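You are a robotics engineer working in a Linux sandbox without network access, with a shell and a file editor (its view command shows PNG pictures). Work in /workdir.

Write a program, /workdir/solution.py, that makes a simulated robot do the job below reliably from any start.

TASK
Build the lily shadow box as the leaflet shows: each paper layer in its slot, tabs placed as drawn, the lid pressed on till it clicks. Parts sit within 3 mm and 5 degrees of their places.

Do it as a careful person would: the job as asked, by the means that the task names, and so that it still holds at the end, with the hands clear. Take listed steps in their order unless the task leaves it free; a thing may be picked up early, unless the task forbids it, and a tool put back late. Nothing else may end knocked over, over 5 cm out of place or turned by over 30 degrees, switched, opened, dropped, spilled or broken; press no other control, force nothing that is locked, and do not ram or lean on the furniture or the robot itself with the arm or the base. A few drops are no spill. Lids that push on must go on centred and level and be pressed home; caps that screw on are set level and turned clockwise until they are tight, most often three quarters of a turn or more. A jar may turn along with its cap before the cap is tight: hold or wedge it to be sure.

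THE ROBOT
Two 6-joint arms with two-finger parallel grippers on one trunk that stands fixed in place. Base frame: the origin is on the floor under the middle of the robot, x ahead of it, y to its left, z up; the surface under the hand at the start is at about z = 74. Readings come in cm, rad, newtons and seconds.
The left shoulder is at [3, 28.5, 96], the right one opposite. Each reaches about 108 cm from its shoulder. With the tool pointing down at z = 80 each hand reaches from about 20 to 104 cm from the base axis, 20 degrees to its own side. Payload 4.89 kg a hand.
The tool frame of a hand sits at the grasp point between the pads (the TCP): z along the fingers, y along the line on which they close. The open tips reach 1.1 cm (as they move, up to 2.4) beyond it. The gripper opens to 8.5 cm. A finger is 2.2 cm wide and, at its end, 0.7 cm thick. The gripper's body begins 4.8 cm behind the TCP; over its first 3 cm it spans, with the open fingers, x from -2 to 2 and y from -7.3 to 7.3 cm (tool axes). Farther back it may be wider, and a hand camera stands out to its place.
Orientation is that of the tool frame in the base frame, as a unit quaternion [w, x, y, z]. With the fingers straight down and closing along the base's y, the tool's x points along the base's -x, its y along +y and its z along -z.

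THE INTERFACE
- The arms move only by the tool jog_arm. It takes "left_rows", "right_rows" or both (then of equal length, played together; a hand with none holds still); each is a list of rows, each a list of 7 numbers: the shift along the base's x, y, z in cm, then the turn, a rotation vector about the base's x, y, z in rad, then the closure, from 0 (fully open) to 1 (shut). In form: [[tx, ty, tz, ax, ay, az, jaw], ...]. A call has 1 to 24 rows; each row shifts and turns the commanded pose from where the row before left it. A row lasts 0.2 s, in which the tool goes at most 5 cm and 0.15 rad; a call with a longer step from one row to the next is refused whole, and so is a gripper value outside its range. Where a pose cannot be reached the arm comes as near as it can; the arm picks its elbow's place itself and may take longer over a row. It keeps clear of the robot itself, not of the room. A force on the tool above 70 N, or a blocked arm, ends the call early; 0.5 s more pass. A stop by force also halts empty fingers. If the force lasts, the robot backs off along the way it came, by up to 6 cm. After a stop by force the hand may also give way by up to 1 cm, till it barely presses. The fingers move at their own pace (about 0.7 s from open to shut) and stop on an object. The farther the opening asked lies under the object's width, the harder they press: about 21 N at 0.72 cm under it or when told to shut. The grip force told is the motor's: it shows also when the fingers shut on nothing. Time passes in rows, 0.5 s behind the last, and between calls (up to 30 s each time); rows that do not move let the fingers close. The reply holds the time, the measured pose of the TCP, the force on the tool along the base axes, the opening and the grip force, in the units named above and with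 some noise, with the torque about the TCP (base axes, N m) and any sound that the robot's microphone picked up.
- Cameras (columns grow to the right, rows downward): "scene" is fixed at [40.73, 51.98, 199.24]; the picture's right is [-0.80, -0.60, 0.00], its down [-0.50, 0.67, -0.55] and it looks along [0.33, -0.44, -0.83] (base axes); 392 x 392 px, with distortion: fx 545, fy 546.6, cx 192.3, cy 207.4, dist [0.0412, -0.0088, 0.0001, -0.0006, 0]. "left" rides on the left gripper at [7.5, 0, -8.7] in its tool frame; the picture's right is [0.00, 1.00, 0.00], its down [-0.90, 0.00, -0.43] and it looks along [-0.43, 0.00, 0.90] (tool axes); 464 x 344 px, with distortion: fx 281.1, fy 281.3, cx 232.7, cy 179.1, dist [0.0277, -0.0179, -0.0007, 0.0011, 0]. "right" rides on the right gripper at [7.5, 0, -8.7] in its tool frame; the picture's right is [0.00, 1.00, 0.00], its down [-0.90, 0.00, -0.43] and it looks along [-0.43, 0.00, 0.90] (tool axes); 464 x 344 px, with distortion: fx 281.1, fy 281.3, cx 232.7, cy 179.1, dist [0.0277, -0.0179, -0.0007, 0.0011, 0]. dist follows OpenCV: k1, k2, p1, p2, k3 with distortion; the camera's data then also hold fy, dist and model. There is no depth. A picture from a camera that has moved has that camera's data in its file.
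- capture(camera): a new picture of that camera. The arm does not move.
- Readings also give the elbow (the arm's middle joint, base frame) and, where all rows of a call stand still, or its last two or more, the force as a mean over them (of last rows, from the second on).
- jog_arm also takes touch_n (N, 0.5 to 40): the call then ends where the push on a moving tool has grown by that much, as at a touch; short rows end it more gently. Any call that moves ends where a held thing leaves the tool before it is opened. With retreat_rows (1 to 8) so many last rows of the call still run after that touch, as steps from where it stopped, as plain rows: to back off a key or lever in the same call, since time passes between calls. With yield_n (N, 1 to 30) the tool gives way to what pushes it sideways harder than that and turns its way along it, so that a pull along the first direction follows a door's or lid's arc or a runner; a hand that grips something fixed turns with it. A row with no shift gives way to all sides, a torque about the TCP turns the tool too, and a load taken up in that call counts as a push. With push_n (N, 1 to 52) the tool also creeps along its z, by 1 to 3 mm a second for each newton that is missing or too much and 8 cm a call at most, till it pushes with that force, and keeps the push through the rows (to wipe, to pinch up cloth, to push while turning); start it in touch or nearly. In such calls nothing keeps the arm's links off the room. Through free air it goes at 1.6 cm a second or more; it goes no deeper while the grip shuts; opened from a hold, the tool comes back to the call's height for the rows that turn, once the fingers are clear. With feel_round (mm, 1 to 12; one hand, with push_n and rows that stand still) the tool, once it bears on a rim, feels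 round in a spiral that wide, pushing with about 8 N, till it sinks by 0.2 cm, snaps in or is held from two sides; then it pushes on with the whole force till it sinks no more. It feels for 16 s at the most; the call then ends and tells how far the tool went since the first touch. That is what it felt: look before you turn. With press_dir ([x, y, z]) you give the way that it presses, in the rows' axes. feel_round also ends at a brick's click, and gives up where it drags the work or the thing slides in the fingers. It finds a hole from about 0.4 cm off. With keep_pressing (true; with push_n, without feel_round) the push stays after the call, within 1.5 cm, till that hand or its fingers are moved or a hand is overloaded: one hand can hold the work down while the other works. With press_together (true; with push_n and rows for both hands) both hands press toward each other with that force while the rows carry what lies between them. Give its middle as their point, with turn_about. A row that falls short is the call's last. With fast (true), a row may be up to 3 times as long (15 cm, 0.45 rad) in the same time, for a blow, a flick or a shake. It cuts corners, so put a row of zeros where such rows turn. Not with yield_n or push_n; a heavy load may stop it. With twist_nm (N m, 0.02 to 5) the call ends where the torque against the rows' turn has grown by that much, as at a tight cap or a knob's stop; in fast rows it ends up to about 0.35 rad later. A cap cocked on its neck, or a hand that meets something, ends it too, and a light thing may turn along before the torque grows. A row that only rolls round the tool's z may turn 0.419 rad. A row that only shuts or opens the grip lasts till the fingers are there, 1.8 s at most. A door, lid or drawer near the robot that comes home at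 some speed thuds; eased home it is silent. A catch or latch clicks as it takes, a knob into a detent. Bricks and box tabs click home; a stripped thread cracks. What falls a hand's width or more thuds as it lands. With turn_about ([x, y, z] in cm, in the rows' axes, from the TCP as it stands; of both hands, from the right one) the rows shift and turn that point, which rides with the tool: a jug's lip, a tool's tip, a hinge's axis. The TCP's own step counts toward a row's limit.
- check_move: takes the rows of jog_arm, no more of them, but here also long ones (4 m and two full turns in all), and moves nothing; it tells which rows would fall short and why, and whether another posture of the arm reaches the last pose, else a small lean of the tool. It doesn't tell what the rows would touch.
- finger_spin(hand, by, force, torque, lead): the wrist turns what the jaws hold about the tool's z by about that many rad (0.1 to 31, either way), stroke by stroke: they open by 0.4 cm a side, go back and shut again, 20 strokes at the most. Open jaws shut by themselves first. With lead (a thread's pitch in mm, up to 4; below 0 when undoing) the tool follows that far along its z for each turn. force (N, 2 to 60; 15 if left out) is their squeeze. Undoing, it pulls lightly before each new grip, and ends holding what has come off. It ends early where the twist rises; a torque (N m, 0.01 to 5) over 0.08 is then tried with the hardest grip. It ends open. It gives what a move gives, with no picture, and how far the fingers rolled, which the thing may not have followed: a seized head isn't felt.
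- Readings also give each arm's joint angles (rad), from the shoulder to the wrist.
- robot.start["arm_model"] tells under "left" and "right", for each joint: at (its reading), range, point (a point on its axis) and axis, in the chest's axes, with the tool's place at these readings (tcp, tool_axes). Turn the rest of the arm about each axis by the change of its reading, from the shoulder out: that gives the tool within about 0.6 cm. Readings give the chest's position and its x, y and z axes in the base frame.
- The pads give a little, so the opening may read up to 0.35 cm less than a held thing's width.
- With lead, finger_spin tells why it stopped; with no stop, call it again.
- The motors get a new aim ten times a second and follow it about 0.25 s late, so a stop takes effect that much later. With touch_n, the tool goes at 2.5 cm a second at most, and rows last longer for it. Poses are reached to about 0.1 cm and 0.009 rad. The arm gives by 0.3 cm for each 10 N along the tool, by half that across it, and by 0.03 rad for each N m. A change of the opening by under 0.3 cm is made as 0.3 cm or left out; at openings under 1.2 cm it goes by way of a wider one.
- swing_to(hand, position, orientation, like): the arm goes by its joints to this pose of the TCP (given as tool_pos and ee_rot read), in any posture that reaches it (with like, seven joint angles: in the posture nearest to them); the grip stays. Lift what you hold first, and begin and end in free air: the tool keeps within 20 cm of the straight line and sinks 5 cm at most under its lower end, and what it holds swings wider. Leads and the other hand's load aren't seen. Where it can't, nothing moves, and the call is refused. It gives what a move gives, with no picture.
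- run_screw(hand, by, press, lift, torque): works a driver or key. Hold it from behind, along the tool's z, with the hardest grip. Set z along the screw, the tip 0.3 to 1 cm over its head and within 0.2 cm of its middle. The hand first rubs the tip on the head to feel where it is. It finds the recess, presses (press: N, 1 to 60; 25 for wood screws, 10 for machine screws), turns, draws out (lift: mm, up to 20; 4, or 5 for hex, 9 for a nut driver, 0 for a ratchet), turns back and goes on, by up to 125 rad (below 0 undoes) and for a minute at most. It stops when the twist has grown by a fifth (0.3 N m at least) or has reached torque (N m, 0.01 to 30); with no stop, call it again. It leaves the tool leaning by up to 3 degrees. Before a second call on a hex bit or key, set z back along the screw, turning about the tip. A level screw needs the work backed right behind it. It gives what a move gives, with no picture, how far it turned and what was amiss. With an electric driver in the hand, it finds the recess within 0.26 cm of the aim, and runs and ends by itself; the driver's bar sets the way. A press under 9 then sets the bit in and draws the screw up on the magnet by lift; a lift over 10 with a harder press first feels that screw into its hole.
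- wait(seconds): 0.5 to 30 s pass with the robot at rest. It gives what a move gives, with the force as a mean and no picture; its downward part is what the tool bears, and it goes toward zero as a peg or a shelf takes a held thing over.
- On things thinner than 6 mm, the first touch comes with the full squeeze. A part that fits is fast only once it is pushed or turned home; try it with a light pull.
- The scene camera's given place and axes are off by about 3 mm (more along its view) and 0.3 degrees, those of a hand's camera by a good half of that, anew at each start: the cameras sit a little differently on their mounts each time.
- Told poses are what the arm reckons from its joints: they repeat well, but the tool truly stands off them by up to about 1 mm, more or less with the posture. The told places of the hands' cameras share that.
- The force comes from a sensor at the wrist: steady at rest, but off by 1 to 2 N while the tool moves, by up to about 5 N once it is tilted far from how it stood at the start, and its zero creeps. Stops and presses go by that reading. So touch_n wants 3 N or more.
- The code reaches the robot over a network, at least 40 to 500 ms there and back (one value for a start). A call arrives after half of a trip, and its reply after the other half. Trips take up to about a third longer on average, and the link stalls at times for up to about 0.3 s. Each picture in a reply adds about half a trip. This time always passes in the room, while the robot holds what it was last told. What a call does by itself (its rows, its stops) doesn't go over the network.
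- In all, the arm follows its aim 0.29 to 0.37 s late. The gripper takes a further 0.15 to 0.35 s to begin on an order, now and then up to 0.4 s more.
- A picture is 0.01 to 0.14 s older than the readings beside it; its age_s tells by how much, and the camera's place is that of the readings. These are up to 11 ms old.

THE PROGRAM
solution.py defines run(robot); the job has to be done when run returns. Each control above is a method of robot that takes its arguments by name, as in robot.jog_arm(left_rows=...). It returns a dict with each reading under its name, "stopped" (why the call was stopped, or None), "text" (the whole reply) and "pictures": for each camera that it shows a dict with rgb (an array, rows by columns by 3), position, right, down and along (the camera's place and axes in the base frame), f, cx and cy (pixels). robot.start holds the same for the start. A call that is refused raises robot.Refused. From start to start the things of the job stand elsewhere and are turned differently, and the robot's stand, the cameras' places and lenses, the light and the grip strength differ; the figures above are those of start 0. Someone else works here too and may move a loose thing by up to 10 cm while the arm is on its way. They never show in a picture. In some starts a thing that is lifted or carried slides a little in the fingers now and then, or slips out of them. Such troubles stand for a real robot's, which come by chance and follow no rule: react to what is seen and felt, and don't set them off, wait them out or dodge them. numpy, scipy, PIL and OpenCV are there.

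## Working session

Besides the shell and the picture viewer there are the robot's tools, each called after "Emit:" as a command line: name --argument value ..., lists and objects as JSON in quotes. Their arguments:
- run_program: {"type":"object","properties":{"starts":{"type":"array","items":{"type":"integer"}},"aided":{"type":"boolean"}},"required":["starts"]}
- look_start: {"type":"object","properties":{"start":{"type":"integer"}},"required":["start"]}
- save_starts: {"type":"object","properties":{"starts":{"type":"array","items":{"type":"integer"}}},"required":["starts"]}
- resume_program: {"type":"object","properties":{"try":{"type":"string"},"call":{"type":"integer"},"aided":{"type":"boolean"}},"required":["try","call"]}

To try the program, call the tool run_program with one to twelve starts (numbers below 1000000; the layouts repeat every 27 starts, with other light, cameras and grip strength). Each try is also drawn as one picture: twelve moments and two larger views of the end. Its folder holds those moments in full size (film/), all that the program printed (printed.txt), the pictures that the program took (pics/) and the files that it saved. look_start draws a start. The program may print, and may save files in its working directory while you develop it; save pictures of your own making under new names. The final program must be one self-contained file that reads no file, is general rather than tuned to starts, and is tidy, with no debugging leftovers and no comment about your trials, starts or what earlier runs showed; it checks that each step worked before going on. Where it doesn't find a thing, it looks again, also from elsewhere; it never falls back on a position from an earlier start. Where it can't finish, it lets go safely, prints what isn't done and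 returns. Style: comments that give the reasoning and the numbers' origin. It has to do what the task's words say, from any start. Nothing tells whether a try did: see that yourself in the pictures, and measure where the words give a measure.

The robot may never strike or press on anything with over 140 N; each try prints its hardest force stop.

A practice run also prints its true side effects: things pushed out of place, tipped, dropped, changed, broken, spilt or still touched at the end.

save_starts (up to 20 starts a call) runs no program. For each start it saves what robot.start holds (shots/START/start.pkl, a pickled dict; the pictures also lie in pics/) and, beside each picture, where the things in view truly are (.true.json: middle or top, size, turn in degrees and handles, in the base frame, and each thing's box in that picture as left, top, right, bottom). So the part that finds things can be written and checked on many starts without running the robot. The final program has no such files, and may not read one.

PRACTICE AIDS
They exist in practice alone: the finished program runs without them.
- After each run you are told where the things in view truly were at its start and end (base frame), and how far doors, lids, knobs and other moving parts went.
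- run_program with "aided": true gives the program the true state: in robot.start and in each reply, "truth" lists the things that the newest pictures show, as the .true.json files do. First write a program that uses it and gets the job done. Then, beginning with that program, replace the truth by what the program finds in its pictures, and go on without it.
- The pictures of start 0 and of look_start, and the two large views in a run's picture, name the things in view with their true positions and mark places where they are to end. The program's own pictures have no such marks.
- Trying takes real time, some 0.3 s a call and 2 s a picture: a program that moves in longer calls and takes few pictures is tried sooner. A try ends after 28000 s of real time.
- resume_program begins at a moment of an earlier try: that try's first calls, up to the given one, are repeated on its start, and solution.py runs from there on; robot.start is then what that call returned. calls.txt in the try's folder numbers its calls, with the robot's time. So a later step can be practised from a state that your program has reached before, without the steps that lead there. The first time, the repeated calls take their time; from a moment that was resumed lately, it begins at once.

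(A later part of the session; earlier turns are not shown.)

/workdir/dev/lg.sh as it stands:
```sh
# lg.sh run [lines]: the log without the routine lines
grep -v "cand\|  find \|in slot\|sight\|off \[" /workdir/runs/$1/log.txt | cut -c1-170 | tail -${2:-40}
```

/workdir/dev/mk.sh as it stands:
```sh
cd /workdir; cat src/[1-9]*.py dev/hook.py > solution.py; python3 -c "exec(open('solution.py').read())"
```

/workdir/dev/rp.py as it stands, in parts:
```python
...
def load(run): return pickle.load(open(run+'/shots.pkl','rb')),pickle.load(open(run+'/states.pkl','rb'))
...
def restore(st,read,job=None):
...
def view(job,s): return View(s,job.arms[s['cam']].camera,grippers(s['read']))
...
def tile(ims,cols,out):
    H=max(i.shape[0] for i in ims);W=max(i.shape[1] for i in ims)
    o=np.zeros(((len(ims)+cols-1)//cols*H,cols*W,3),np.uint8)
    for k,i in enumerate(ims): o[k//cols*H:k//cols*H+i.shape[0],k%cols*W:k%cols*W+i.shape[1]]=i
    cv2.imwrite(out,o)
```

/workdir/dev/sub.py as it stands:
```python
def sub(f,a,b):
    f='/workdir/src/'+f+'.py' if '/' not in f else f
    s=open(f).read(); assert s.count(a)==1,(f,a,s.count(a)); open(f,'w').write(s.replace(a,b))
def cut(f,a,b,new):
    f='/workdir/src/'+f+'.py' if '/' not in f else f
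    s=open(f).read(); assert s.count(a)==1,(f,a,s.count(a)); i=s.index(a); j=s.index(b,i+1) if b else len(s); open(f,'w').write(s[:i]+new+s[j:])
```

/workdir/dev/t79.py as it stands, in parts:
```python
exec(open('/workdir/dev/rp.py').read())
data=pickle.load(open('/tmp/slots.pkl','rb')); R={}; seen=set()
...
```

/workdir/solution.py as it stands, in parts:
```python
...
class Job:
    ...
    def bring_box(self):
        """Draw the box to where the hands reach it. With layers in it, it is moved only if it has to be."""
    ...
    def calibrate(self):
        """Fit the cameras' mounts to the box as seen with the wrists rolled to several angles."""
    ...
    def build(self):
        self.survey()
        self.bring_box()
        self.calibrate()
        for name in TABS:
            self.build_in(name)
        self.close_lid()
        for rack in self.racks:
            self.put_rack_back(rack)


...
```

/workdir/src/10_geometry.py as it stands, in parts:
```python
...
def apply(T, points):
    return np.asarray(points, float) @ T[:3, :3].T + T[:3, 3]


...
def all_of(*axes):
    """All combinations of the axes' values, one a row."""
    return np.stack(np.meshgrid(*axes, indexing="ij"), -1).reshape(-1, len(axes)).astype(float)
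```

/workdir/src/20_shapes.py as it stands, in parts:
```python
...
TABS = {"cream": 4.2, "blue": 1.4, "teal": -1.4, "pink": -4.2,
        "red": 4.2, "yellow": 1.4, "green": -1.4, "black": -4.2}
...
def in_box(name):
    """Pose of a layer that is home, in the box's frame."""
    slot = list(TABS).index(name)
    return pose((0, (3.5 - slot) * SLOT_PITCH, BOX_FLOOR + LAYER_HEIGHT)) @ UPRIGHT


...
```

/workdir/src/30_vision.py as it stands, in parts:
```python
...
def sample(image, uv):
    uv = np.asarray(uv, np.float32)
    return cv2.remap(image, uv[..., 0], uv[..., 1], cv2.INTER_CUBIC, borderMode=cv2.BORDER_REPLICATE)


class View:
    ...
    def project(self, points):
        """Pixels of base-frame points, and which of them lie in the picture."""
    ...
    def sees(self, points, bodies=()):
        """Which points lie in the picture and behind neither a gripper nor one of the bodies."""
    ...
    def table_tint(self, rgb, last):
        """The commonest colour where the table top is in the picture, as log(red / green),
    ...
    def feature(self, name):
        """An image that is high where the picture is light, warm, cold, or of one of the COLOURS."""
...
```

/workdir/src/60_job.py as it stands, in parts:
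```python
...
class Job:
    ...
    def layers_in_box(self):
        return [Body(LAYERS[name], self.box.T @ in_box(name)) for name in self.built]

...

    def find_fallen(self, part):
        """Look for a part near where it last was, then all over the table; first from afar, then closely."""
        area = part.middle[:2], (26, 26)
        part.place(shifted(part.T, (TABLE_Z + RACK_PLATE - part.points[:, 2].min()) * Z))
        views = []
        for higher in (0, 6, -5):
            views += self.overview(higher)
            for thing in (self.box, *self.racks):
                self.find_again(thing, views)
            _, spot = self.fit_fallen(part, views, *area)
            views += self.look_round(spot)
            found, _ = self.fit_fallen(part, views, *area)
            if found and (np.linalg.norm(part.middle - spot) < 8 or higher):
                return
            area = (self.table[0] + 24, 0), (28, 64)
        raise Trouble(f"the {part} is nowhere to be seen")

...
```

```bash
cd /workdir; cat dev/rp.py; cat src/10_geometry.py | head -60; grep -n "COLOURS" -A14 src/20_shapes.py | head -40
```

```text
# offline replay helpers
import pickle,json,glob,sys,time,os
for f in sorted(glob.glob('/workdir/src/[1-9]*.py')): exec(open(f).read())
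np.set_printoptions(precision=2, suppress=True, linewidth=200)
VERB=[False]
def log(*a):
    if VERB[0]: print(*a)
def qT(p,q):
    T=np.eye(4); T[:3,:3]=Rotation.from_quat([q[1],q[2],q[3],q[0]]).as_matrix(); T[:3,3]=p; return T
def grippers(r): return [(qT(r[h+'_tool_pos'],r[h+'_ee_rot']),r[h+'_grip_width']) for h in ('left','right')]
def trueT(t):
    c=np.array(t['centre']); T=pose(c,np.radians(t['yaw'])*Z)
    if 'layer' in t['name']: return T@pose((0,0,6.8))@UPRIGHT
    return T@pose((0,0,-t['size'][2]/2))
def load(run): return pickle.load(open(run+'/shots.pkl','rb')),pickle.load(open(run+'/states.pkl','rb'))
class FakeRobot:
    Refused=RuntimeError
    def __init__(s,start): s.start=start
_parts={}
def part_of(name,T):
    if name not in _parts:
        n=name.split()[0]
        _parts[name]=Part('lid',lid_shape(),T,SEATS,lid_grips()) if n=='lid' else Part(name,LAYERS[n],T,[in_box(n)],layer_grips(n))
    _parts[name].place(T,ON_TABLE); return _parts[name]
def restore(st,read,job=None):
    job=job or Job(FakeRobot(read))
    job.box=Body(box_shape(),st['box'],ON_TABLE); job.lid=part_of('lid',st['lid']); job.table=st['table']; job.built=list(st['built']); job.closed=st['closed']
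    job.layer=st['layer'] and part_of(*st['layer'])
    job.racks=[]
    for T,l,p in st['racks']:
        r=Rack(T); r.layers=dict(l); r.pulled=p.copy(); job.racks.append(r)
    for n,(M,tint,c) in st['cams'].items():
        a=job.arms[n]; a.camera.mount=Guess(M); a.camera.table_tint=tint; a.closure=c
    return job
def view(job,s): return View(s,job.arms[s['cam']].camera,grippers(s['read']))
def truth(s,name):
    key='shadow box lid' if name=='lid' else 'shadow box' if name=='box' else name.split()[0]+' paper layer'
    return next((t for t in s['truth'] or [] if t['name']==key),None)
Job.nm=lambda s,b:''; Job.err=lambda s,b:''; Job.off=lambda s,p,T:apply(T,p.shape.middle)
def draw(view,bodies,sc=2,reach=1.5,scenery=()):
    im=np.clip(view.image*np.array([160,140,120]),0,255).astype(np.uint8)[...,::-1]
    im=cv2.resize(im,None,fx=sc,fy=sc,interpolation=cv2.INTER_CUBIC)
    for b in bodies:
        P,n,o,w,l=find_edges(view,b,[x for x in [*bodies,*scenery] if x is not b],reach)
        if not len(P): continue
        uv=view.project(P)[0]
        for p,oo,ww in zip(uv,o,w):
            cv2.circle(im,tuple(np.round(((p+.5)*sc-.5)*16).astype(int)),20,(0,255,0) if abs(oo)<.7 and ww>.3 else (0,0,255),-1,cv2.LINE_AA,4)
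    return im
def tile(ims,cols,out):
    H=max(i.shape[0] for i in ims);W=max(i.shape[1] for i in ims)
    o=np.zeros(((len(ims)+cols-1)//cols*H,cols*W,3),np.uint8)
    for k,i in enumerate(ims): o[k//cols*H:k//cols*H+i.shape[0],k%cols*W:k%cols*W+i.shape[1]]=i
    cv2.imwrite(out,o)
"""Builds the lily shadow box: eight paper layers into their slots, then the lid.

The hand cameras find box, lid, racks and layers by fitting their known shapes to the pictures. The box
is drawn to where both hands reach it from above. Each layer is taken by its tab, lined up over its slot
while the other hand watches, lowered by feel, and looked at once more when it has been let go. The lid
is lined up in the same way and pressed till it clicks. A part that has fallen is looked for and picked
up again, with a hand-over if it lies so that it can't be taken by its tab or handle.
"""
import contextlib
import functools
import itertools
from collections import namedtuple

import cv2
import numpy as np
from scipy.ndimage import gaussian_filter
from scipy.optimize import linear_sum_assignment
from scipy.spatial.transform import Rotation

# ----------------------------------------------------------------------------------------------
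# Poses are 4x4 matrices in cm; angles are in rad.
# ----------------------------------------------------------------------------------------------
X, Y, Z = np.eye(3)


def unit(v):
    return np.asarray(v, float) / np.linalg.norm(v)


def pose(position=(0, 0, 0), turn=(0, 0, 0)):
    """Pose from a position and a rotation vector."""
    T = np.eye(4)
    T[:3, :3] = Rotation.from_rotvec(turn).as_matrix()
    T[:3, 3] = position
    return T


def frame(position, x, z):
    """Pose with the given z axis and its x axis as near as possible to the given one."""
    z = unit(z)
    x = unit(x - z * np.dot(x, z))
    T = np.eye(4)
    T[:3] = np.column_stack([x, np.cross(z, x), z, position])
    return T


def shifted(T, by):
    """The pose moved along the base axes."""
    return pose(by) @ T


def inverse(T):
    return np.linalg.inv(T)


def apply(T, points):
    return np.asarray(points, float) @ T[:3, :3].T + T[:3, 3]


def step(A, B):
34:COLOURS = {"table": (0.0, 0.0, 0.9), "white": (-0.13, 0.15, 1.45), "wood": (0.06, -0.22, 1.15),
35-           "cream": (-0.11, 0.0, 1.5), "black": (-0.1, 0.2, 0.33), "yellow": (0.0, -0.8, 1.35),
36-           "pink": (0.15, 0.29, 1.2), "red": (1.0, 0.5, 0.4), "blue": (-0.45, 0.48, 0.85),
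37-           "teal": (-0.9, 0.07, 0.75), "green": (-0.55, -0.6, 0.85)}
38-
39-
40-def cuboid(half, z):
41-    return np.array([-half[0], -half[1], z[0]]), np.array([half[0], half[1], z[1]])
42-
43-
44-def outline(half, spacing):
45-    """Points along a rectangle round the origin."""
46-    xs, ys = (np.linspace(-h, h, int(2 * h / spacing) + 2) for h in half)
47-    return [(x, y) for x in xs for y in (ys[0], ys[-1])] + [(x, y) for x in (xs[0], xs[-1]) for y in ys[1:-1]]
48-
```

```bash
cd /workdir; cat > /tmp/a.py <<'E'
exec(open('/workdir/dev/rp.py').read())
S,ST=load('/workdir/runs/039_start1014')
st=[s for n,s in ST if n=='find_fallen'][0]
shots=[s for s in S if 192<=s['call']<=193]
job=restore(st,shots[0]['read'])
V=[view(job,s) for s in shots]; ims=[]
T=job.box.T@in_box('pink')
for v,s in zip(V,shots):
    im=cv2.resize(np.ascontiguousarray(s['rgb'][...,::-1]),None,fx=1.5,fy=1.5); f=cv2.resize(np.repeat((v.feature('pink')*255).astype(np.uint8)[...,None],3,2),None,fx=1.5,fy=1.5)
    for h,c in (((-1.1,-.5),(0,255,0)),((.8,1.3),(0,0,255))):
        P=apply(T,all_of(TABS['pink']+np.array([-.7,0,.7]),h,[0])); uv=v.project(P)[0]
        print(s['cam'],h,sample(v.feature('pink'),uv[None]),v.sees(P,[job.box,*job.layers_in_box()]).all(), sample(v.image,uv[None])[0].mean(0), s['rgb'][int(uv[0,1]),int(uv[0,0])])
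        for p in uv:
            for i in (im,f): cv2.circle(i,tuple((p*1.5).astype(int)),1,c,-1)
    ims+=[im,f]; print(v.table_tint(np.asarray(s['rgb'],np.float32)+2,None), job.arms[s['cam']].camera.table_tint)
tile(ims,2,'/workdir/view/a.png')
E
python /tmp/a.py
```

```text
left (-1.1, -0.5) [[0.97 0.97 0.97 0.97 0.96 0.96]] True [1.17 0.94 1.35] [172 119 143]
left (0.8, 1.3) [[0.02 0.03 0.03 0.03 0.04 0.04]] True [1.28 1.41 1.56] [173 158 139]
[ 0.16 -0.17  0.96] [ 0.16 -0.17  0.96]
right (-1.1, -0.5) [[0.38 0.05 0.06 0.08 0.07 0.08]] True [1.24 1.41 1.76] [255 207 228]
right (0.8, 1.3) [[0.07 0.07 0.07 0.08 0.24 0.97]] True [1.21 1.32 1.68] [255 241 255]
[ 0.19 -0.17  1.03] [ 0.19 -0.17  1.03]
```

View /workdir/view/a.png

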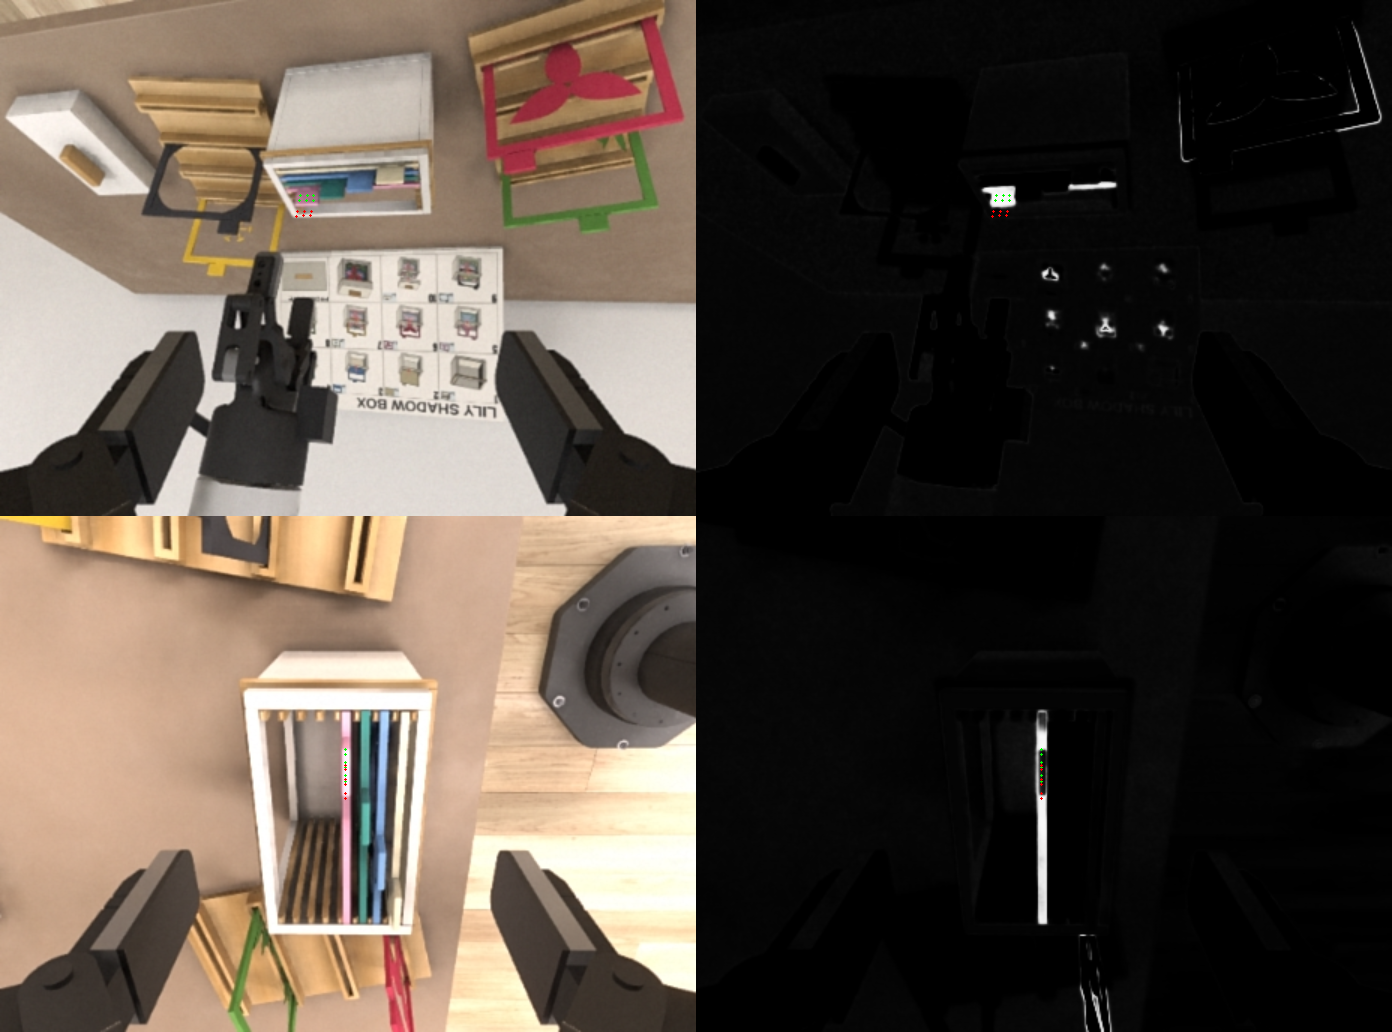

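```bash
cd /workdir; python - <<'E'
exec(open('dev/sub.py').read())
sub('60_job',"""        self.calibrate()
        for name in TABS:""","""        self.calibrate()
        self.bring_box()        # the closer look may have put the window, and so the tabs, on the other side
        for name in TABS:""")
E
sh dev/mk.sh; grep -n "the closer look" solution.py
```

```text
2126:        self.bring_box()        # the closer look may have put the window, and so the tabs, on the other side
```

Emit:
run_program --starts '[2001,2002,2003,2004,2005,2006,2007,2008,2009,2010,2011,2012]' --aided true

```text
start 2001: the program ran to its end; ended at 877 s after 411 calls; force stops 0; side effects: none; picture: runs/040_start2001/film.png
truly, at the start (base frame, cm): shadow box middle [91.9, -7.2, 80.4], turned -143.0 degrees; black paper layer middle [77.6, -26.2, 81.6], turned -96.0 degrees; green paper layer middle [81.4, 26.0, 81.6], turned -85.0 degrees; yellow paper layer middle [89.5, -27.4, 81.6], turned -96.0 degrees; red paper layer middle [69.9, 25.0, 81.6], turned -85.0 degrees; pink paper layer middle [83.6, -26.8, 81.6], turned -96.0 degrees; teal paper layer middle [87.4, 26.5, 81.6], turned -85.0 degrees; blue paper layer middle [75.9, 25.5, 81.6], turned -85.0 degrees; cream paper layer middle [71.6, -25.6, 81.6], turned -96.0 degrees; shadow box lid middle [83.7, 8.8, 76.9], turned -171.0 degrees; slotted rack middle [78.6, 25.8, 75.1], turned -85.0 degrees; slotted rack middle [80.3, -26.5, 75.1], turned -96.0 degrees
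truly, at the end (base frame, cm): shadow box middle [73.3, 0.0, 80.4], turned -90.0 degrees; black paper layer middle [70.1, 0.0, 81.8], turned -90.0 degrees; green paper layer middle [71.0, 0.0, 81.8], turned -90.0 degrees; yellow paper layer middle [72.0, 0.0, 81.8], turned -90.0 degrees; red paper layer middle [72.9, 0.0, 81.8], turned -90.0 degrees; shadow box lid middle [73.3, 0.0, 88.9], turned 90.0 degrees

start 2002: the program ran to its end; ended at 892 s after 464 calls; force stops 0; side effects: none; picture: runs/040_start2002/film.png
truly, at the start (base frame, cm): shadow box middle [88.8, 2.2, 80.4], turned 97.0 degrees; black paper layer middle [71.0, -26.3, 81.6], turned -80.0 degrees; green paper layer middle [86.2, 26.4, 81.6], turned -95.0 degrees; yellow paper layer middle [82.8, -24.1, 81.6], turned -80.0 degrees; red paper layer middle [74.7, 27.3, 81.6], turned -95.0 degrees; pink paper layer middle [76.9, -25.2, 81.6], turned -80.0 degrees; teal paper layer middle [92.2, 25.9, 81.6], turned -95.0 degrees; blue paper layer middle [80.6, 26.8, 81.6], turned -95.0 degrees; cream paper layer middle [65.1, -27.3, 81.6], turned -80.0 degrees; shadow box lid middle [73.1, -4.0, 76.9], turned 81.0 degrees; slotted rack middle [83.4, 26.6, 75.1], turned -95.0 degrees; slotted rack middle [73.7, -25.8, 75.1], turned -80.0 degrees
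truly, at the end (base frame, cm): shadow box middle [73.3, 1.9, 80.4], turned 89.0 degrees; shadow box lid middle [73.3, 1.9, 88.9], turned 89.0 degrees; slotted rack middle [73.7, -25.7, 75.1], turned -80.0 degrees

start 2003: the program ran to its end; ended at 1340 s after 613 calls; force stops 0; side effects: none; picture: runs/040_start2003/film.png
truly, at the start (base frame, cm): shadow box middle [88.6, -4.5, 80.4], turned 84.0 degrees; black paper layer middle [76.0, -35.0, 81.6], turned -94.0 degrees; green paper layer middle [90.6, 17.9, 81.6], turned -111.0 degrees; yellow paper layer middle [88.0, -35.8, 81.6], turned -94.0 degrees; red paper layer middle [79.8, 22.1, 81.6], turned -111.0 degrees; pink paper layer middle [82.0, -35.4, 81.6], turned -94.0 degrees; teal paper layer middle [96.2, 15.7, 81.6], turned -111.0 degrees; blue paper layer middle [85.4, 19.9, 81.6], turned -111.0 degrees; cream paper layer middle [70.0, -34.6, 81.6], turned -94.0 degrees; shadow box lid middle [71.6, -15.6, 76.9], turned -96.0 degrees; slotted rack middle [78.8, -35.2, 75.1], turned -94.0 degrees
truly, at the end (base frame, cm): shadow box middle [73.4, 2.2, 80.4], turned 90.0 degrees; shadow box lid middle [73.4, 2.2, 88.9], turned -90.0 degrees; slotted rack middle [78.7, -35.2, 75.1], turned -94.0 degrees

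start 2004: the program ran to its end; ended at 715 s after 386 calls; force stops 0; side effects: none; picture: runs/040_start2004/film.png
truly, at the start (base frame, cm): shadow box middle [77.3, -3.2, 80.4], turned 84.0 degrees; black paper layer middle [71.1, -37.8, 81.6], turned -101.0 degrees; green paper layer middle [84.7, 17.9, 81.6], turned -109.0 degrees; yellow paper layer middle [82.8, -40.0, 81.6], turned -101.0 degrees; red paper layer middle [73.8, 21.6, 81.6], turned -109.0 degrees; pink paper layer middle [76.9, -38.9, 81.6], turned -101.0 degrees; teal paper layer middle [90.4, 15.9, 81.6], turned -109.0 degrees; blue paper layer middle [79.5, 19.7, 81.6], turned -109.0 degrees; cream paper layer middle [65.2, -36.6, 81.6], turned -101.0 degrees; shadow box lid middle [69.6, -18.9, 76.9], turned -6.0 degrees; slotted rack middle [73.8, -38.3, 75.1], turned -101.0 degrees; slotted rack middle [82.1, 18.8, 75.1], turned -109.0 degrees
truly, at the end (base frame, cm): shadow box middle [72.7, 0.1, 80.4], turned 90.0 degrees; shadow box lid middle [72.7, 0.1, 88.9], turned -90.0 degrees; slotted rack middle [73.8, -38.3, 75.1], turned -101.0 degrees

start 2005: the program ran to its end; ended at 798 s after 410 calls; force stops 0; side effects: none; picture: runs/040_start2005/film.png
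truly, at the start (base frame, cm): shadow box middle [88.2, -5.6, 80.4], turned 113.0 degrees; black paper layer middle [80.5, -28.0, 81.6], turned -73.0 degrees; green paper layer middle [89.6, 26.6, 81.6], turned -116.0 degrees; yellow paper layer middle [92.0, -24.5, 81.6], turned -73.0 degrees; red paper layer middle [79.3, 31.7, 81.6], turned -116.0 degrees; pink paper layer middle [86.2, -26.2, 81.6], turned -73.0 degrees; teal paper layer middle [95.0, 24.0, 81.6], turned -116.0 degrees; blue paper layer middle [84.6, 29.1, 81.6], turned -116.0 degrees; cream paper layer middle [74.8, -29.8, 81.6], turned -73.0 degrees; shadow box lid middle [69.8, 1.0, 76.9], turned -147.0 degrees; slotted rack middle [87.1, 27.9, 75.1], turned -116.0 degrees
truly, at the end (base frame, cm): shadow box middle [73.3, 2.0, 80.4], turned 90.0 degrees; shadow box lid middle [73.3, 2.0, 88.9], turned 90.0 degrees

start 2006: the program ran to its end; ended at 765 s after 370 calls; force stops 0; side effects: none; picture: runs/040_start2006/film.png
truly, at the start (base frame, cm): shadow box middle [85.1, 15.0, 80.4], turned -129.0 degrees; black paper layer middle [76.6, -19.6, 81.6], turned -101.0 degrees; green paper layer middle [83.8, 37.1, 81.6], turned -100.0 degrees; yellow paper layer middle [88.4, -21.8, 81.6], turned -101.0 degrees; red paper layer middle [72.4, 39.0, 81.6], turned -100.0 degrees; pink paper layer middle [82.5, -20.7, 81.6], turned -101.0 degrees; teal paper layer middle [89.7, 36.1, 81.6], turned -100.0 degrees; blue paper layer middle [78.3, 38.0, 81.6], turned -100.0 degrees; cream paper layer middle [70.7, -18.5, 81.6], turned -101.0 degrees; shadow box lid middle [67.1, 16.6, 76.9], turned -108.0 degrees; slotted rack middle [81.1, 37.5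, 75.1], turned -100.0 degrees; slotted rack middle [79.3, -20.1, 75.1], turned -101.0 degrees
truly, at the end (base frame, cm): shadow box middle [72.3, 2.1, 80.4], turned -90.0 degrees; black paper layer middle [69.2, 2.1, 81.8], turned -90.0 degrees; green paper layer middle [70.1, 2.0, 81.8], turned -90.0 degrees; shadow box lid middle [72.3, 2.1, 88.9], turned 90.0 degrees

start 2007: the program ran to its end; ended at 884 s after 405 calls; force stops 0; side effects: none; picture: runs/040_start2007/film.png
truly, at the start (base frame, cm): shadow box middle [87.4, 5.0, 80.4], turned 162.0 degrees; black paper layer middle [75.9, -16.4, 81.6], turned -122.0 degrees; green paper layer middle [92.7, 25.1, 81.6], turned -96.0 degrees; yellow paper layer middle [86.1, -22.7, 81.6], turned -122.0 degrees; red paper layer middle [81.2, 26.4, 81.6], turned -96.0 degrees; pink paper layer middle [81.0, -19.6, 81.6], turned -122.0 degrees; teal paper layer middle [98.7, 24.4, 81.6], turned -96.0 degrees; blue paper layer middle [87.2, 25.7, 81.6], turned -96.0 degrees; cream paper layer middle [70.8, -13.3, 81.6], turned -122.0 degrees; shadow box lid middle [66.7, 15.3, 76.9], turned -75.0 degrees; slotted rack middle [90.0, 25.4, 75.1], turned -96.0 degrees; slotted rack middle [78.3, -17.9, 75.1], turned -122.0 degrees
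truly, at the end (base frame, cm): shadow box middle [71.9, 6.0, 80.4], turned 90.0 degrees; shadow box lid middle [71.9, 6.0, 88.9], turned 90.0 degrees

start 2008: the program ran to its end; ended at 955 s after 480 calls; force stops 0; side effects: none; picture: runs/040_start2008/film.png
truly, at the start (base frame, cm): shadow box middle [83.5, -8.5, 80.4], turned 103.0 degrees; black paper layer middle [80.3, -37.7, 81.6], turned -127.0 degrees; green paper layer middle [91.5, 20.1, 81.6], turned -97.0 degrees; yellow paper layer middle [90.0, -44.8, 81.6], turned -127.0 degrees; red paper layer middle [80.1, 21.5, 81.6], turned -97.0 degrees; pink paper layer middle [85.2, -41.2, 81.6], turned -127.0 degrees; teal paper layer middle [97.5, 19.3, 81.6], turned -97.0 degrees; blue paper layer middle [86.0, 20.8, 81.6], turned -97.0 degrees; cream paper layer middle [75.5, -34.1, 81.6], turned -127.0 degrees; shadow box lid middle [67.3, -4.0, 76.9], turned -89.0 degrees
truly, at the end (base frame, cm): shadow box middle [73.7, 2.2, 80.4], turned 90.0 degrees; shadow box lid middle [73.7, 2.2, 88.9], turned -90.0 degrees

start 2009: the program ran to its end; ended at 918 s after 479 calls; force stops 0; side effects: none; picture: runs/040_start2009/film.png
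truly, at the start (base frame, cm): shadow box middle [88.1, -5.4, 80.4], turned -95.0 degrees; black paper layer middle [73.2, -26.1, 81.6], turned -116.0 degrees; green paper layer middle [77.5, 20.3, 81.6], turned -55.0 degrees; yellow paper layer middle [83.9, -31.4, 81.6], turned -116.0 degrees; red paper layer middle [68.1, 13.6, 81.6], turned -55.0 degrees; pink paper layer middle [78.5, -28.7, 81.6], turned -116.0 degrees; teal paper layer middle [82.4, 23.7, 81.6], turned -55.0 degrees; blue paper layer middle [73.0, 17.0, 81.6], turned -55.0 degrees; cream paper layer middle [67.8, -23.4, 81.6], turned -116.0 degrees; shadow box lid middle [73.0, -2.0, 76.9], turned -3.0 degrees; slotted rack middle [75.6, -27.3, 75.1], turned -116.0 degrees; slotted rack middle [75.3, 18.7, 75.1], turned -55.0 degrees
truly, at the end (base frame, cm): shadow box middle [70.1, -4.0, 80.4], turned -90.0 degrees; black paper layer middle [67.0, -4.0, 81.8], turned -90.0 degrees; green paper layer middle [67.8, -4.0, 81.8], turned -90.0 degrees; yellow paper layer middle [68.7, -4.0, 81.8], turned -90.0 degrees; red paper layer middle [69.6, -4.0, 81.8], turned -90.0 degrees; pink paper layer middle [70.6, -3.9, 81.8], turned -90.0 degrees; teal paper layer middle [71.4, -4.0, 81.8], turned -90.0 degrees; blue paper layer middle [72.4, -3.9, 81.8], turned -90.0 degrees; shadow box lid middle [70.1, -4.0, 88.9], turned -90.0 degrees; slotted rack middle [75.6, -27.3, 75.1], turned -116.0 degrees

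start 2010: the program ran to its end; ended at 754 s after 358 calls; force stops 0; side effects: none; picture: runs/040_start2010/film.png
truly, at the start (base frame, cm): shadow box middle [96.5, -7.7, 80.4], turned -33.0 degrees; black paper layer middle [79.2, -26.3, 81.6], turned -96.0 degrees; green paper layer middle [83.0, 22.4, 81.6], turned -109.0 degrees; yellow paper layer middle [91.1, -27.6, 81.6], turned -96.0 degrees; red paper layer middle [72.0, 26.1, 81.6], turned -109.0 degrees; pink paper layer middle [85.2, -27.0, 81.6], turned -96.0 degrees; teal paper layer middle [88.7, 20.5, 81.6], turned -109.0 degrees; blue paper layer middle [77.7, 24.2, 81.6], turned -109.0 degrees; cream paper layer middle [73.2, -25.7, 81.6], turned -96.0 degrees; shadow box lid middle [73.0, -4.3, 76.9], turned 72.0 degrees; slotted rack middle [80.3, 23.3, 75.1], turned -109.0 degrees
truly, at the end (base frame, cm): shadow box middle [72.5, 0.0, 80.4], turned -90.0 degrees; black paper layer middle [69.4, 0.0, 81.8], turned -90.0 degrees; green paper layer middle [70.3, 0.0, 81.8], turned -90.0 degrees; yellow paper layer middle [71.1, 0.1, 81.8], turned -90.0 degrees; red paper layer middle [72.1, 0.0, 81.8], turned -90.0 degrees; pink paper layer middle [73.0, 0.1, 81.8], turned -90.0 degrees; teal paper layer middle [73.9, 0.0, 81.8], turned -90.0 degrees; blue paper layer middle [74.7, 0.0, 81.8], turned -90.0 degrees; shadow box lid middle [72.5, 0.0, 88.9], turned 90.0 degrees

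start 2011: the program ran to its end; ended at 1217 s after 547 calls; force stops 0; side effects: none; picture: runs/040_start2011/film.png
truly, at the start (base frame, cm): shadow box middle [92.6, 5.3, 80.4], turned 60.0 degrees; black paper layer middle [79.0, -30.0, 81.6], turned -101.0 degrees; green paper layer middle [77.1, 27.4, 81.6], turned -122.0 degrees; yellow paper layer middle [90.8, -32.2, 81.6], turned -101.0 degrees; red paper layer middle [67.3, 33.6, 81.6], turned -122.0 degrees; pink paper layer middle [84.9, -31.1, 81.6], turned -101.0 degrees; teal paper layer middle [82.2, 24.2, 81.6], turned -122.0 degrees; blue paper layer middle [72.4, 30.4, 81.6], turned -122.0 degrees; cream paper layer middle [73.1, -28.9, 81.6], turned -101.0 degrees; shadow box lid middle [73.7, 2.8, 76.9], turned -102.0 degrees; slotted rack middle [74.8, 28.9, 75.1], turned -122.0 degrees
truly, at the end (base frame, cm): shadow box middle [73.2, 2.0, 80.4], turned 90.0 degrees; shadow box lid middle [73.2, 2.0, 88.9], turned -90.0 degrees; slotted rack middle [74.8, 28.9, 75.1], turned -122.0 degrees

start 2012: the program ran to its end; ended at 869 s after 398 calls; force stops 0; side effects: none; picture: runs/040_start2012/film.png
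truly, at the start (base frame, cm): shadow box middle [91.9, 4.0, 80.4], turned -113.0 degrees; black paper layer middle [79.4, -21.8, 81.6], turned -58.0 degrees; green paper layer middle [78.2, 26.9, 81.6], turned -88.0 degrees; yellow paper layer middle [89.6, -15.5, 81.6], turned -58.0 degrees; red paper layer middle [66.6, 26.6, 81.6], turned -88.0 degrees; pink paper layer middle [84.5, -18.7, 81.6], turned -58.0 degrees; teal paper layer middle [84.2, 27.1, 81.6], turned -88.0 degrees; blue paper layer middle [72.6, 26.7, 81.6], turned -88.0 degrees; cream paper layer middle [74.3, -24.9, 81.6], turned -58.0 degrees; shadow box lid middle [68.0, 7.7, 76.9], turned -103.0 degrees; slotted rack middle [75.4, 26.8, 75.1], turned -88.0 degrees
truly, at the end (base frame, cm): shadow box middle [72.7, 2.4, 80.4], turned -90.0 degrees; black paper layer middle [69.6, 2.3, 81.8], turned -90.0 degrees; shadow box lid middle [72.7, 2.4, 88.9], turned 90.0 degrees
```

```bash
cd /workdir; python dev/mg.py '040_*' | cut -c1-250
```

```text
start2001 home (0.77, 'green') err 0.12 sight (0.83, 'cream') enter 8 lid ['True 0.99 0.03'] vote 6 fail 0 rake 0 ho 0 felt 2 stop 0 press 1 ['lid@84/9/98']
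start2002 home (0.68, 'cream') err 0.10 sight (0.78, 'black') enter 8 lid ['True 0.96 0.09'] vote 11 fail 0 rake 0 ho 0 felt 1 stop 0 press 2 ['cream@66/-31/105', 'cream@66/-31/92']
start2003 home (0.33, 'pink') err 0.14 sight (0.77, 'cream') enter 8 lid ['True 0.97 0.06'] vote 8 fail 0 rake 0 ho 2 felt 1 stop 0 press 1 ['teal@85/18/105', 'teal@89/14/100', 'red@71/22/92', 'green@84/23/92', 'black@76/-30/101']
start2004 home (0.71, 'pink') err 0.14 sight (0.8, 'red') enter 8 lid ['True 0.97 0.08'] vote 10 fail 0 rake 0 ho 0 felt 0 stop 0 press 1 []
start2005 home (0.56, 'cream') err 0.10 sight (0.79, 'pink') enter 8 lid ['True 1.00 0.02'] vote 11 fail 0 rake 0 ho 0 felt 1 stop 0 press 1 []
start2006 home (0.81, 'cream') err 0.13 sight (0.77, 'cream') enter 8 lid ['True 0.99 0.06'] vote 6 fail 0 rake 0 ho 0 felt 1 stop 0 press 1 []
start2007 home (0.68, 'cream') err 0.16 sight (0.82, 'blue') enter 8 lid ['True 0.99 0.04'] vote 9 fail 0 rake 0 ho 0 felt 1 stop 0 press 1 []
start2008 home (0.65, 'cream') err 0.14 sight (0.82, 'pink') enter 8 lid ['True 0.98 0.07'] vote 10 fail 0 rake 0 ho 2 felt 1 stop 0 press 1 ['teal@72/1/105']
start2009 home (0.79, 'green') err 0.19 sight (0.75, 'black') enter 8 lid ['True 0.98 0.04'] vote 13 fail 0 rake 0 ho 0 felt 1 stop 0 press 1 ['red@70/10/92', 'yellow@83/-32/92', 'lid@71/-24/97']
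start2010 home (0.67, 'pink') err 0.19 sight (0.75, 'black') enter 8 lid ['True 0.97 0.03'] vote 2 fail 0 rake 0 ho 0 felt 1 stop 0 press 1 []
start2011 home (0.69, 'cream') err 0.11 sight (0.83, 'black') enter 8 lid ['True 0.99 0.06'] vote 10 fail 0 rake 0 ho 2 felt 1 stop 0 press 1 ['black@80/-26/104', 'black@79/-26/92', 'black@77/-11/105', 'black@77/-8/97']
start2012 home (0.79, 'green') err 0.12 sight (0.78, 'teal') enter 8 lid ['True 0.99 0.08'] vote 8 fail 0 rake 0 ho 0 felt 1 stop 0 press 1 ['black@77/-18/92']
```

```bash
cd /workdir; grep -n -B3 -A14 "lid touch" runs/040_start2002/log.txt | grep -v "  find" | cut -c1-150 | head -40; echo; sh dev/lg.sh 040_start2011 2000 | sed -n '/took black/,$p' | cut -c1-150 | head -70
```

```text
188-429   sight lid 0 0.92 ['0.99'] [ 0.03  0.   -0.03  0.   -0.    0.  ] ERR [-0.03  0.    0.06] tilt 0/0
189-432   sight lid 0 0.92 ['1.00'] [-0.02  0.   -0.01 -0.   -0.    0.  ] ERR [-0.    0.04  0.14] tilt 0/0
190-435   sight lid 0 0.91 ['1.00'] [ 0.02  0.    0.01 -0.    0.    0.  ] ERR [0.02 0.04 0.11] tilt 0/0
191:439   lid touch 0.7401020138261742 [-0.7 -0.8  1.4]
192-443   sight lid 0 0.89 ['1.00'] [-0.01  0.   -0.02 -0.   -0.01  0.  ] ERR [-0.03  0.02  0.08] tilt 0/0
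193-446   sight lid 0 0.93 ['1.00'] [-0.    0.    0.02 -0.    0.    0.  ] ERR [-0.05  0.01  0.04] tilt 0/1
194-449   sight lid 0 0.91 ['1.00'] [ 0.03  0.   -0.03 -0.   -0.    0.  ] ERR [-0.04  0.05  0.14] tilt 0/0
195:451   lid touch 0.2894024044115895 [-2.   0.2  0.7]
196-452    [heard: snap]
197-452   lid pressed 0.10940240441159688 [-8.5 -2.4 29.5] True True
198-458       TRUTH shadow box lid [73.4, 1.8, 90.1] -> [73.3, 1.9, 88.9] 89.0 0
200-459   confirm lid 0.96 931 [-0.   -0.    0.05  0.    0.   -0.  ] ERR [-0.03 -0.04  0.09] tilt 0/0
201-459   home? lid True 0.96 0.09

304 took black 0 0.4
306    [stopped: stopped in row 6 (right hand): the held thing left the tool; the commanded pose is now the measured one]
307 LOST black [ 79.59 -25.54 104.15]
325   fallen black 1.45 sup 0.97 [ 78.63 -30.17  81.65] ERR [-0.07 -0.17  0.05] tilt 0/0
333   fallen black 1.48 sup 0.97 [ 78.69 -30.14  81.63] ERR [-0.01 -0.14  0.03] tilt 0/0
333   pick black right thick 0.4 drawback 0.0 cost -0.5 [-4.5  1.1  0. ] lean 0.00
338   confirm black 0.88 374 [-0.09  0.13  0.01 -0.    0.   -0.  ] ERR [-0.01 -0.05  0.16] tilt 0/0
342   lift cost 0.0 [ 0.   0.   2.5 -0.   0.   0. ]
343    [stopped: stopped in row 4 (right hand): the held thing left the tool; the commanded pose is now the measured one]
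344 LOST black [ 79.45 -25.63  92.04]
362   fallen black 1.50 sup 0.98 [ 79.09 -30.07  81.66] ERR [-0.11 -0.17  0.06] tilt 4/4
370   fallen black 1.46 sup 0.95 [ 79.14 -30.03  81.61] ERR [-0.06 -0.13  0.01] tilt 4/4
370   pick black right thick 0.4 drawback 0.0 cost -0.4 [-4.5  1.1  0. ] lean 0.07
375   confirm black 0.88 373 [-0.1   0.1   0.04 -0.01  0.   -0.  ] ERR [-0.08 -0.02  0.11] tilt 5/4
379   lift cost 0.0 [ 0.   0.   2.5  0.  -0.   0. ]
381   lift [ 0.02 -0.06  2.49] [0.01 0.   0.  ] 0.4 stands True weight 1.0
382    [stopped: stopped in row 24 (right hand): the held thing left the tool; the commanded pose is now the measured one]
382    [heard: thud]
383 LOST black [ 77.49 -11.19 105.17]
391       TRUTH black paper layer [79.2, -29.9, 81.6] -> [80.1, -10.4, 74.2] 28.0 90
401   fallen black 1.72 sup 0.97 [ 80.06 -10.47  74.29] ERR [-0.04 -0.07  0.09] tilt 90/90
409   fallen black 1.87 sup 0.97 [ 80.09 -10.42  74.29] ERR [-0.01 -0.02  0.09] tilt 90/90
409   pick black right thick 0.9 drawback 3.0 cost 7.7 [ -1.65 -13.15   2.23] lean 0.00
415   confirm black 0.95 572 [ 0.11 -0.01  0.06 -0.    0.    0.  ] ERR [0.08 0.02 0.14] tilt 90/90
418   lift cost 0.2 [-0.   -1.77  1.77  0.   -0.    0.  ]
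420   lift [ 0.07 -1.8   1.96] [-0.01 -0.    0.  ] 1.0 stands False weight 0.6
420   hand over [ 78.5   0.  101. ] lean 0.76 0.83 to 0.4 0.0 True
422    [stopped: stopped in row 22 (right hand): the held thing left the tool; the commanded pose is now the measured one]
422    [heard: thud]
423 LOST black [76.53 -8.39 96.53]
431       TRUTH black paper layer [80.1, -10.4, 74.2] -> [89.0, -10.7, 74.2] -111.0 90
441   fallen black 1.78 sup 0.97 [ 89.01 -10.86  74.29] ERR [ 0.01 -0.16  0.09] tilt 90/90
449   fallen black 1.97 sup 0.97 [ 89.02 -10.79  74.3 ] ERR [ 0.02 -0.09  0.1 ] tilt 90/90
449   pick black right thick 0.9 drawback 3.0 cost 7.6 [ 6.15 -7.7   2.23] lean 0.01
455   confirm black 0.93 526 [-0.06  0.06 -0.02  0.    0.01 -0.  ] ERR [ 0.1  -0.05  0.08] tilt 90/90
458   lift cost 0.0 [ 0.   0.   2.5  0.  -0.   0. ]
460   lift [ 0.02 -0.    2.55] [-0.  0. -0.] 0.88 stands False weight 0.6
460   hand over [ 78.5   0.  101. ] lean 0.76 0.83 to 0.4 0.0 True
493     entered [ 0.04 10.22  0.08] [ 0.7 -0.6 -0.6]
497     down [-0.04  0.06  0.12] [ 0.8 -0.5  3.7]
504   home? black 0.80 ERR [ 0.07  0.   -0.01] tilt 0/0
504   pick lid left thick 1.4 drawback 0.0 cost -0.9 [0.   0.   6.29] lean 0.00
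511   confirm lid 1.00 454 [-0.01  0.11  0.06 -0.   -0.   -0.  ] ERR [ 0.07 -0.09  0.08] tilt 0/0
514   lift cost 0.0 [0.  0.  2.5 0.  0.  0. ]
516   lift [0.01 0.07 2.66] [ 0. -0. -0.] 1.4 stands False weight 1.7
533   lid touch 0.2279291894864599 [ 1.  -1.5  0.4]
534    [heard: snap]
534   lid pressed -0.17207081051353157 [-3.1  1.8 21.4] True True
540       TRUTH shadow box lid [73.2, 2.0, 90.1] -> [73.2, 2.0, 88.9] -90.0 0
541   confirm lid 0.99 964 [ 0.   -0.    0.04  0.   -0.   -0.  ] ERR [-0.01 -0.01  0.06] tilt 0/0
541   home? lid True 0.99 0.06
```

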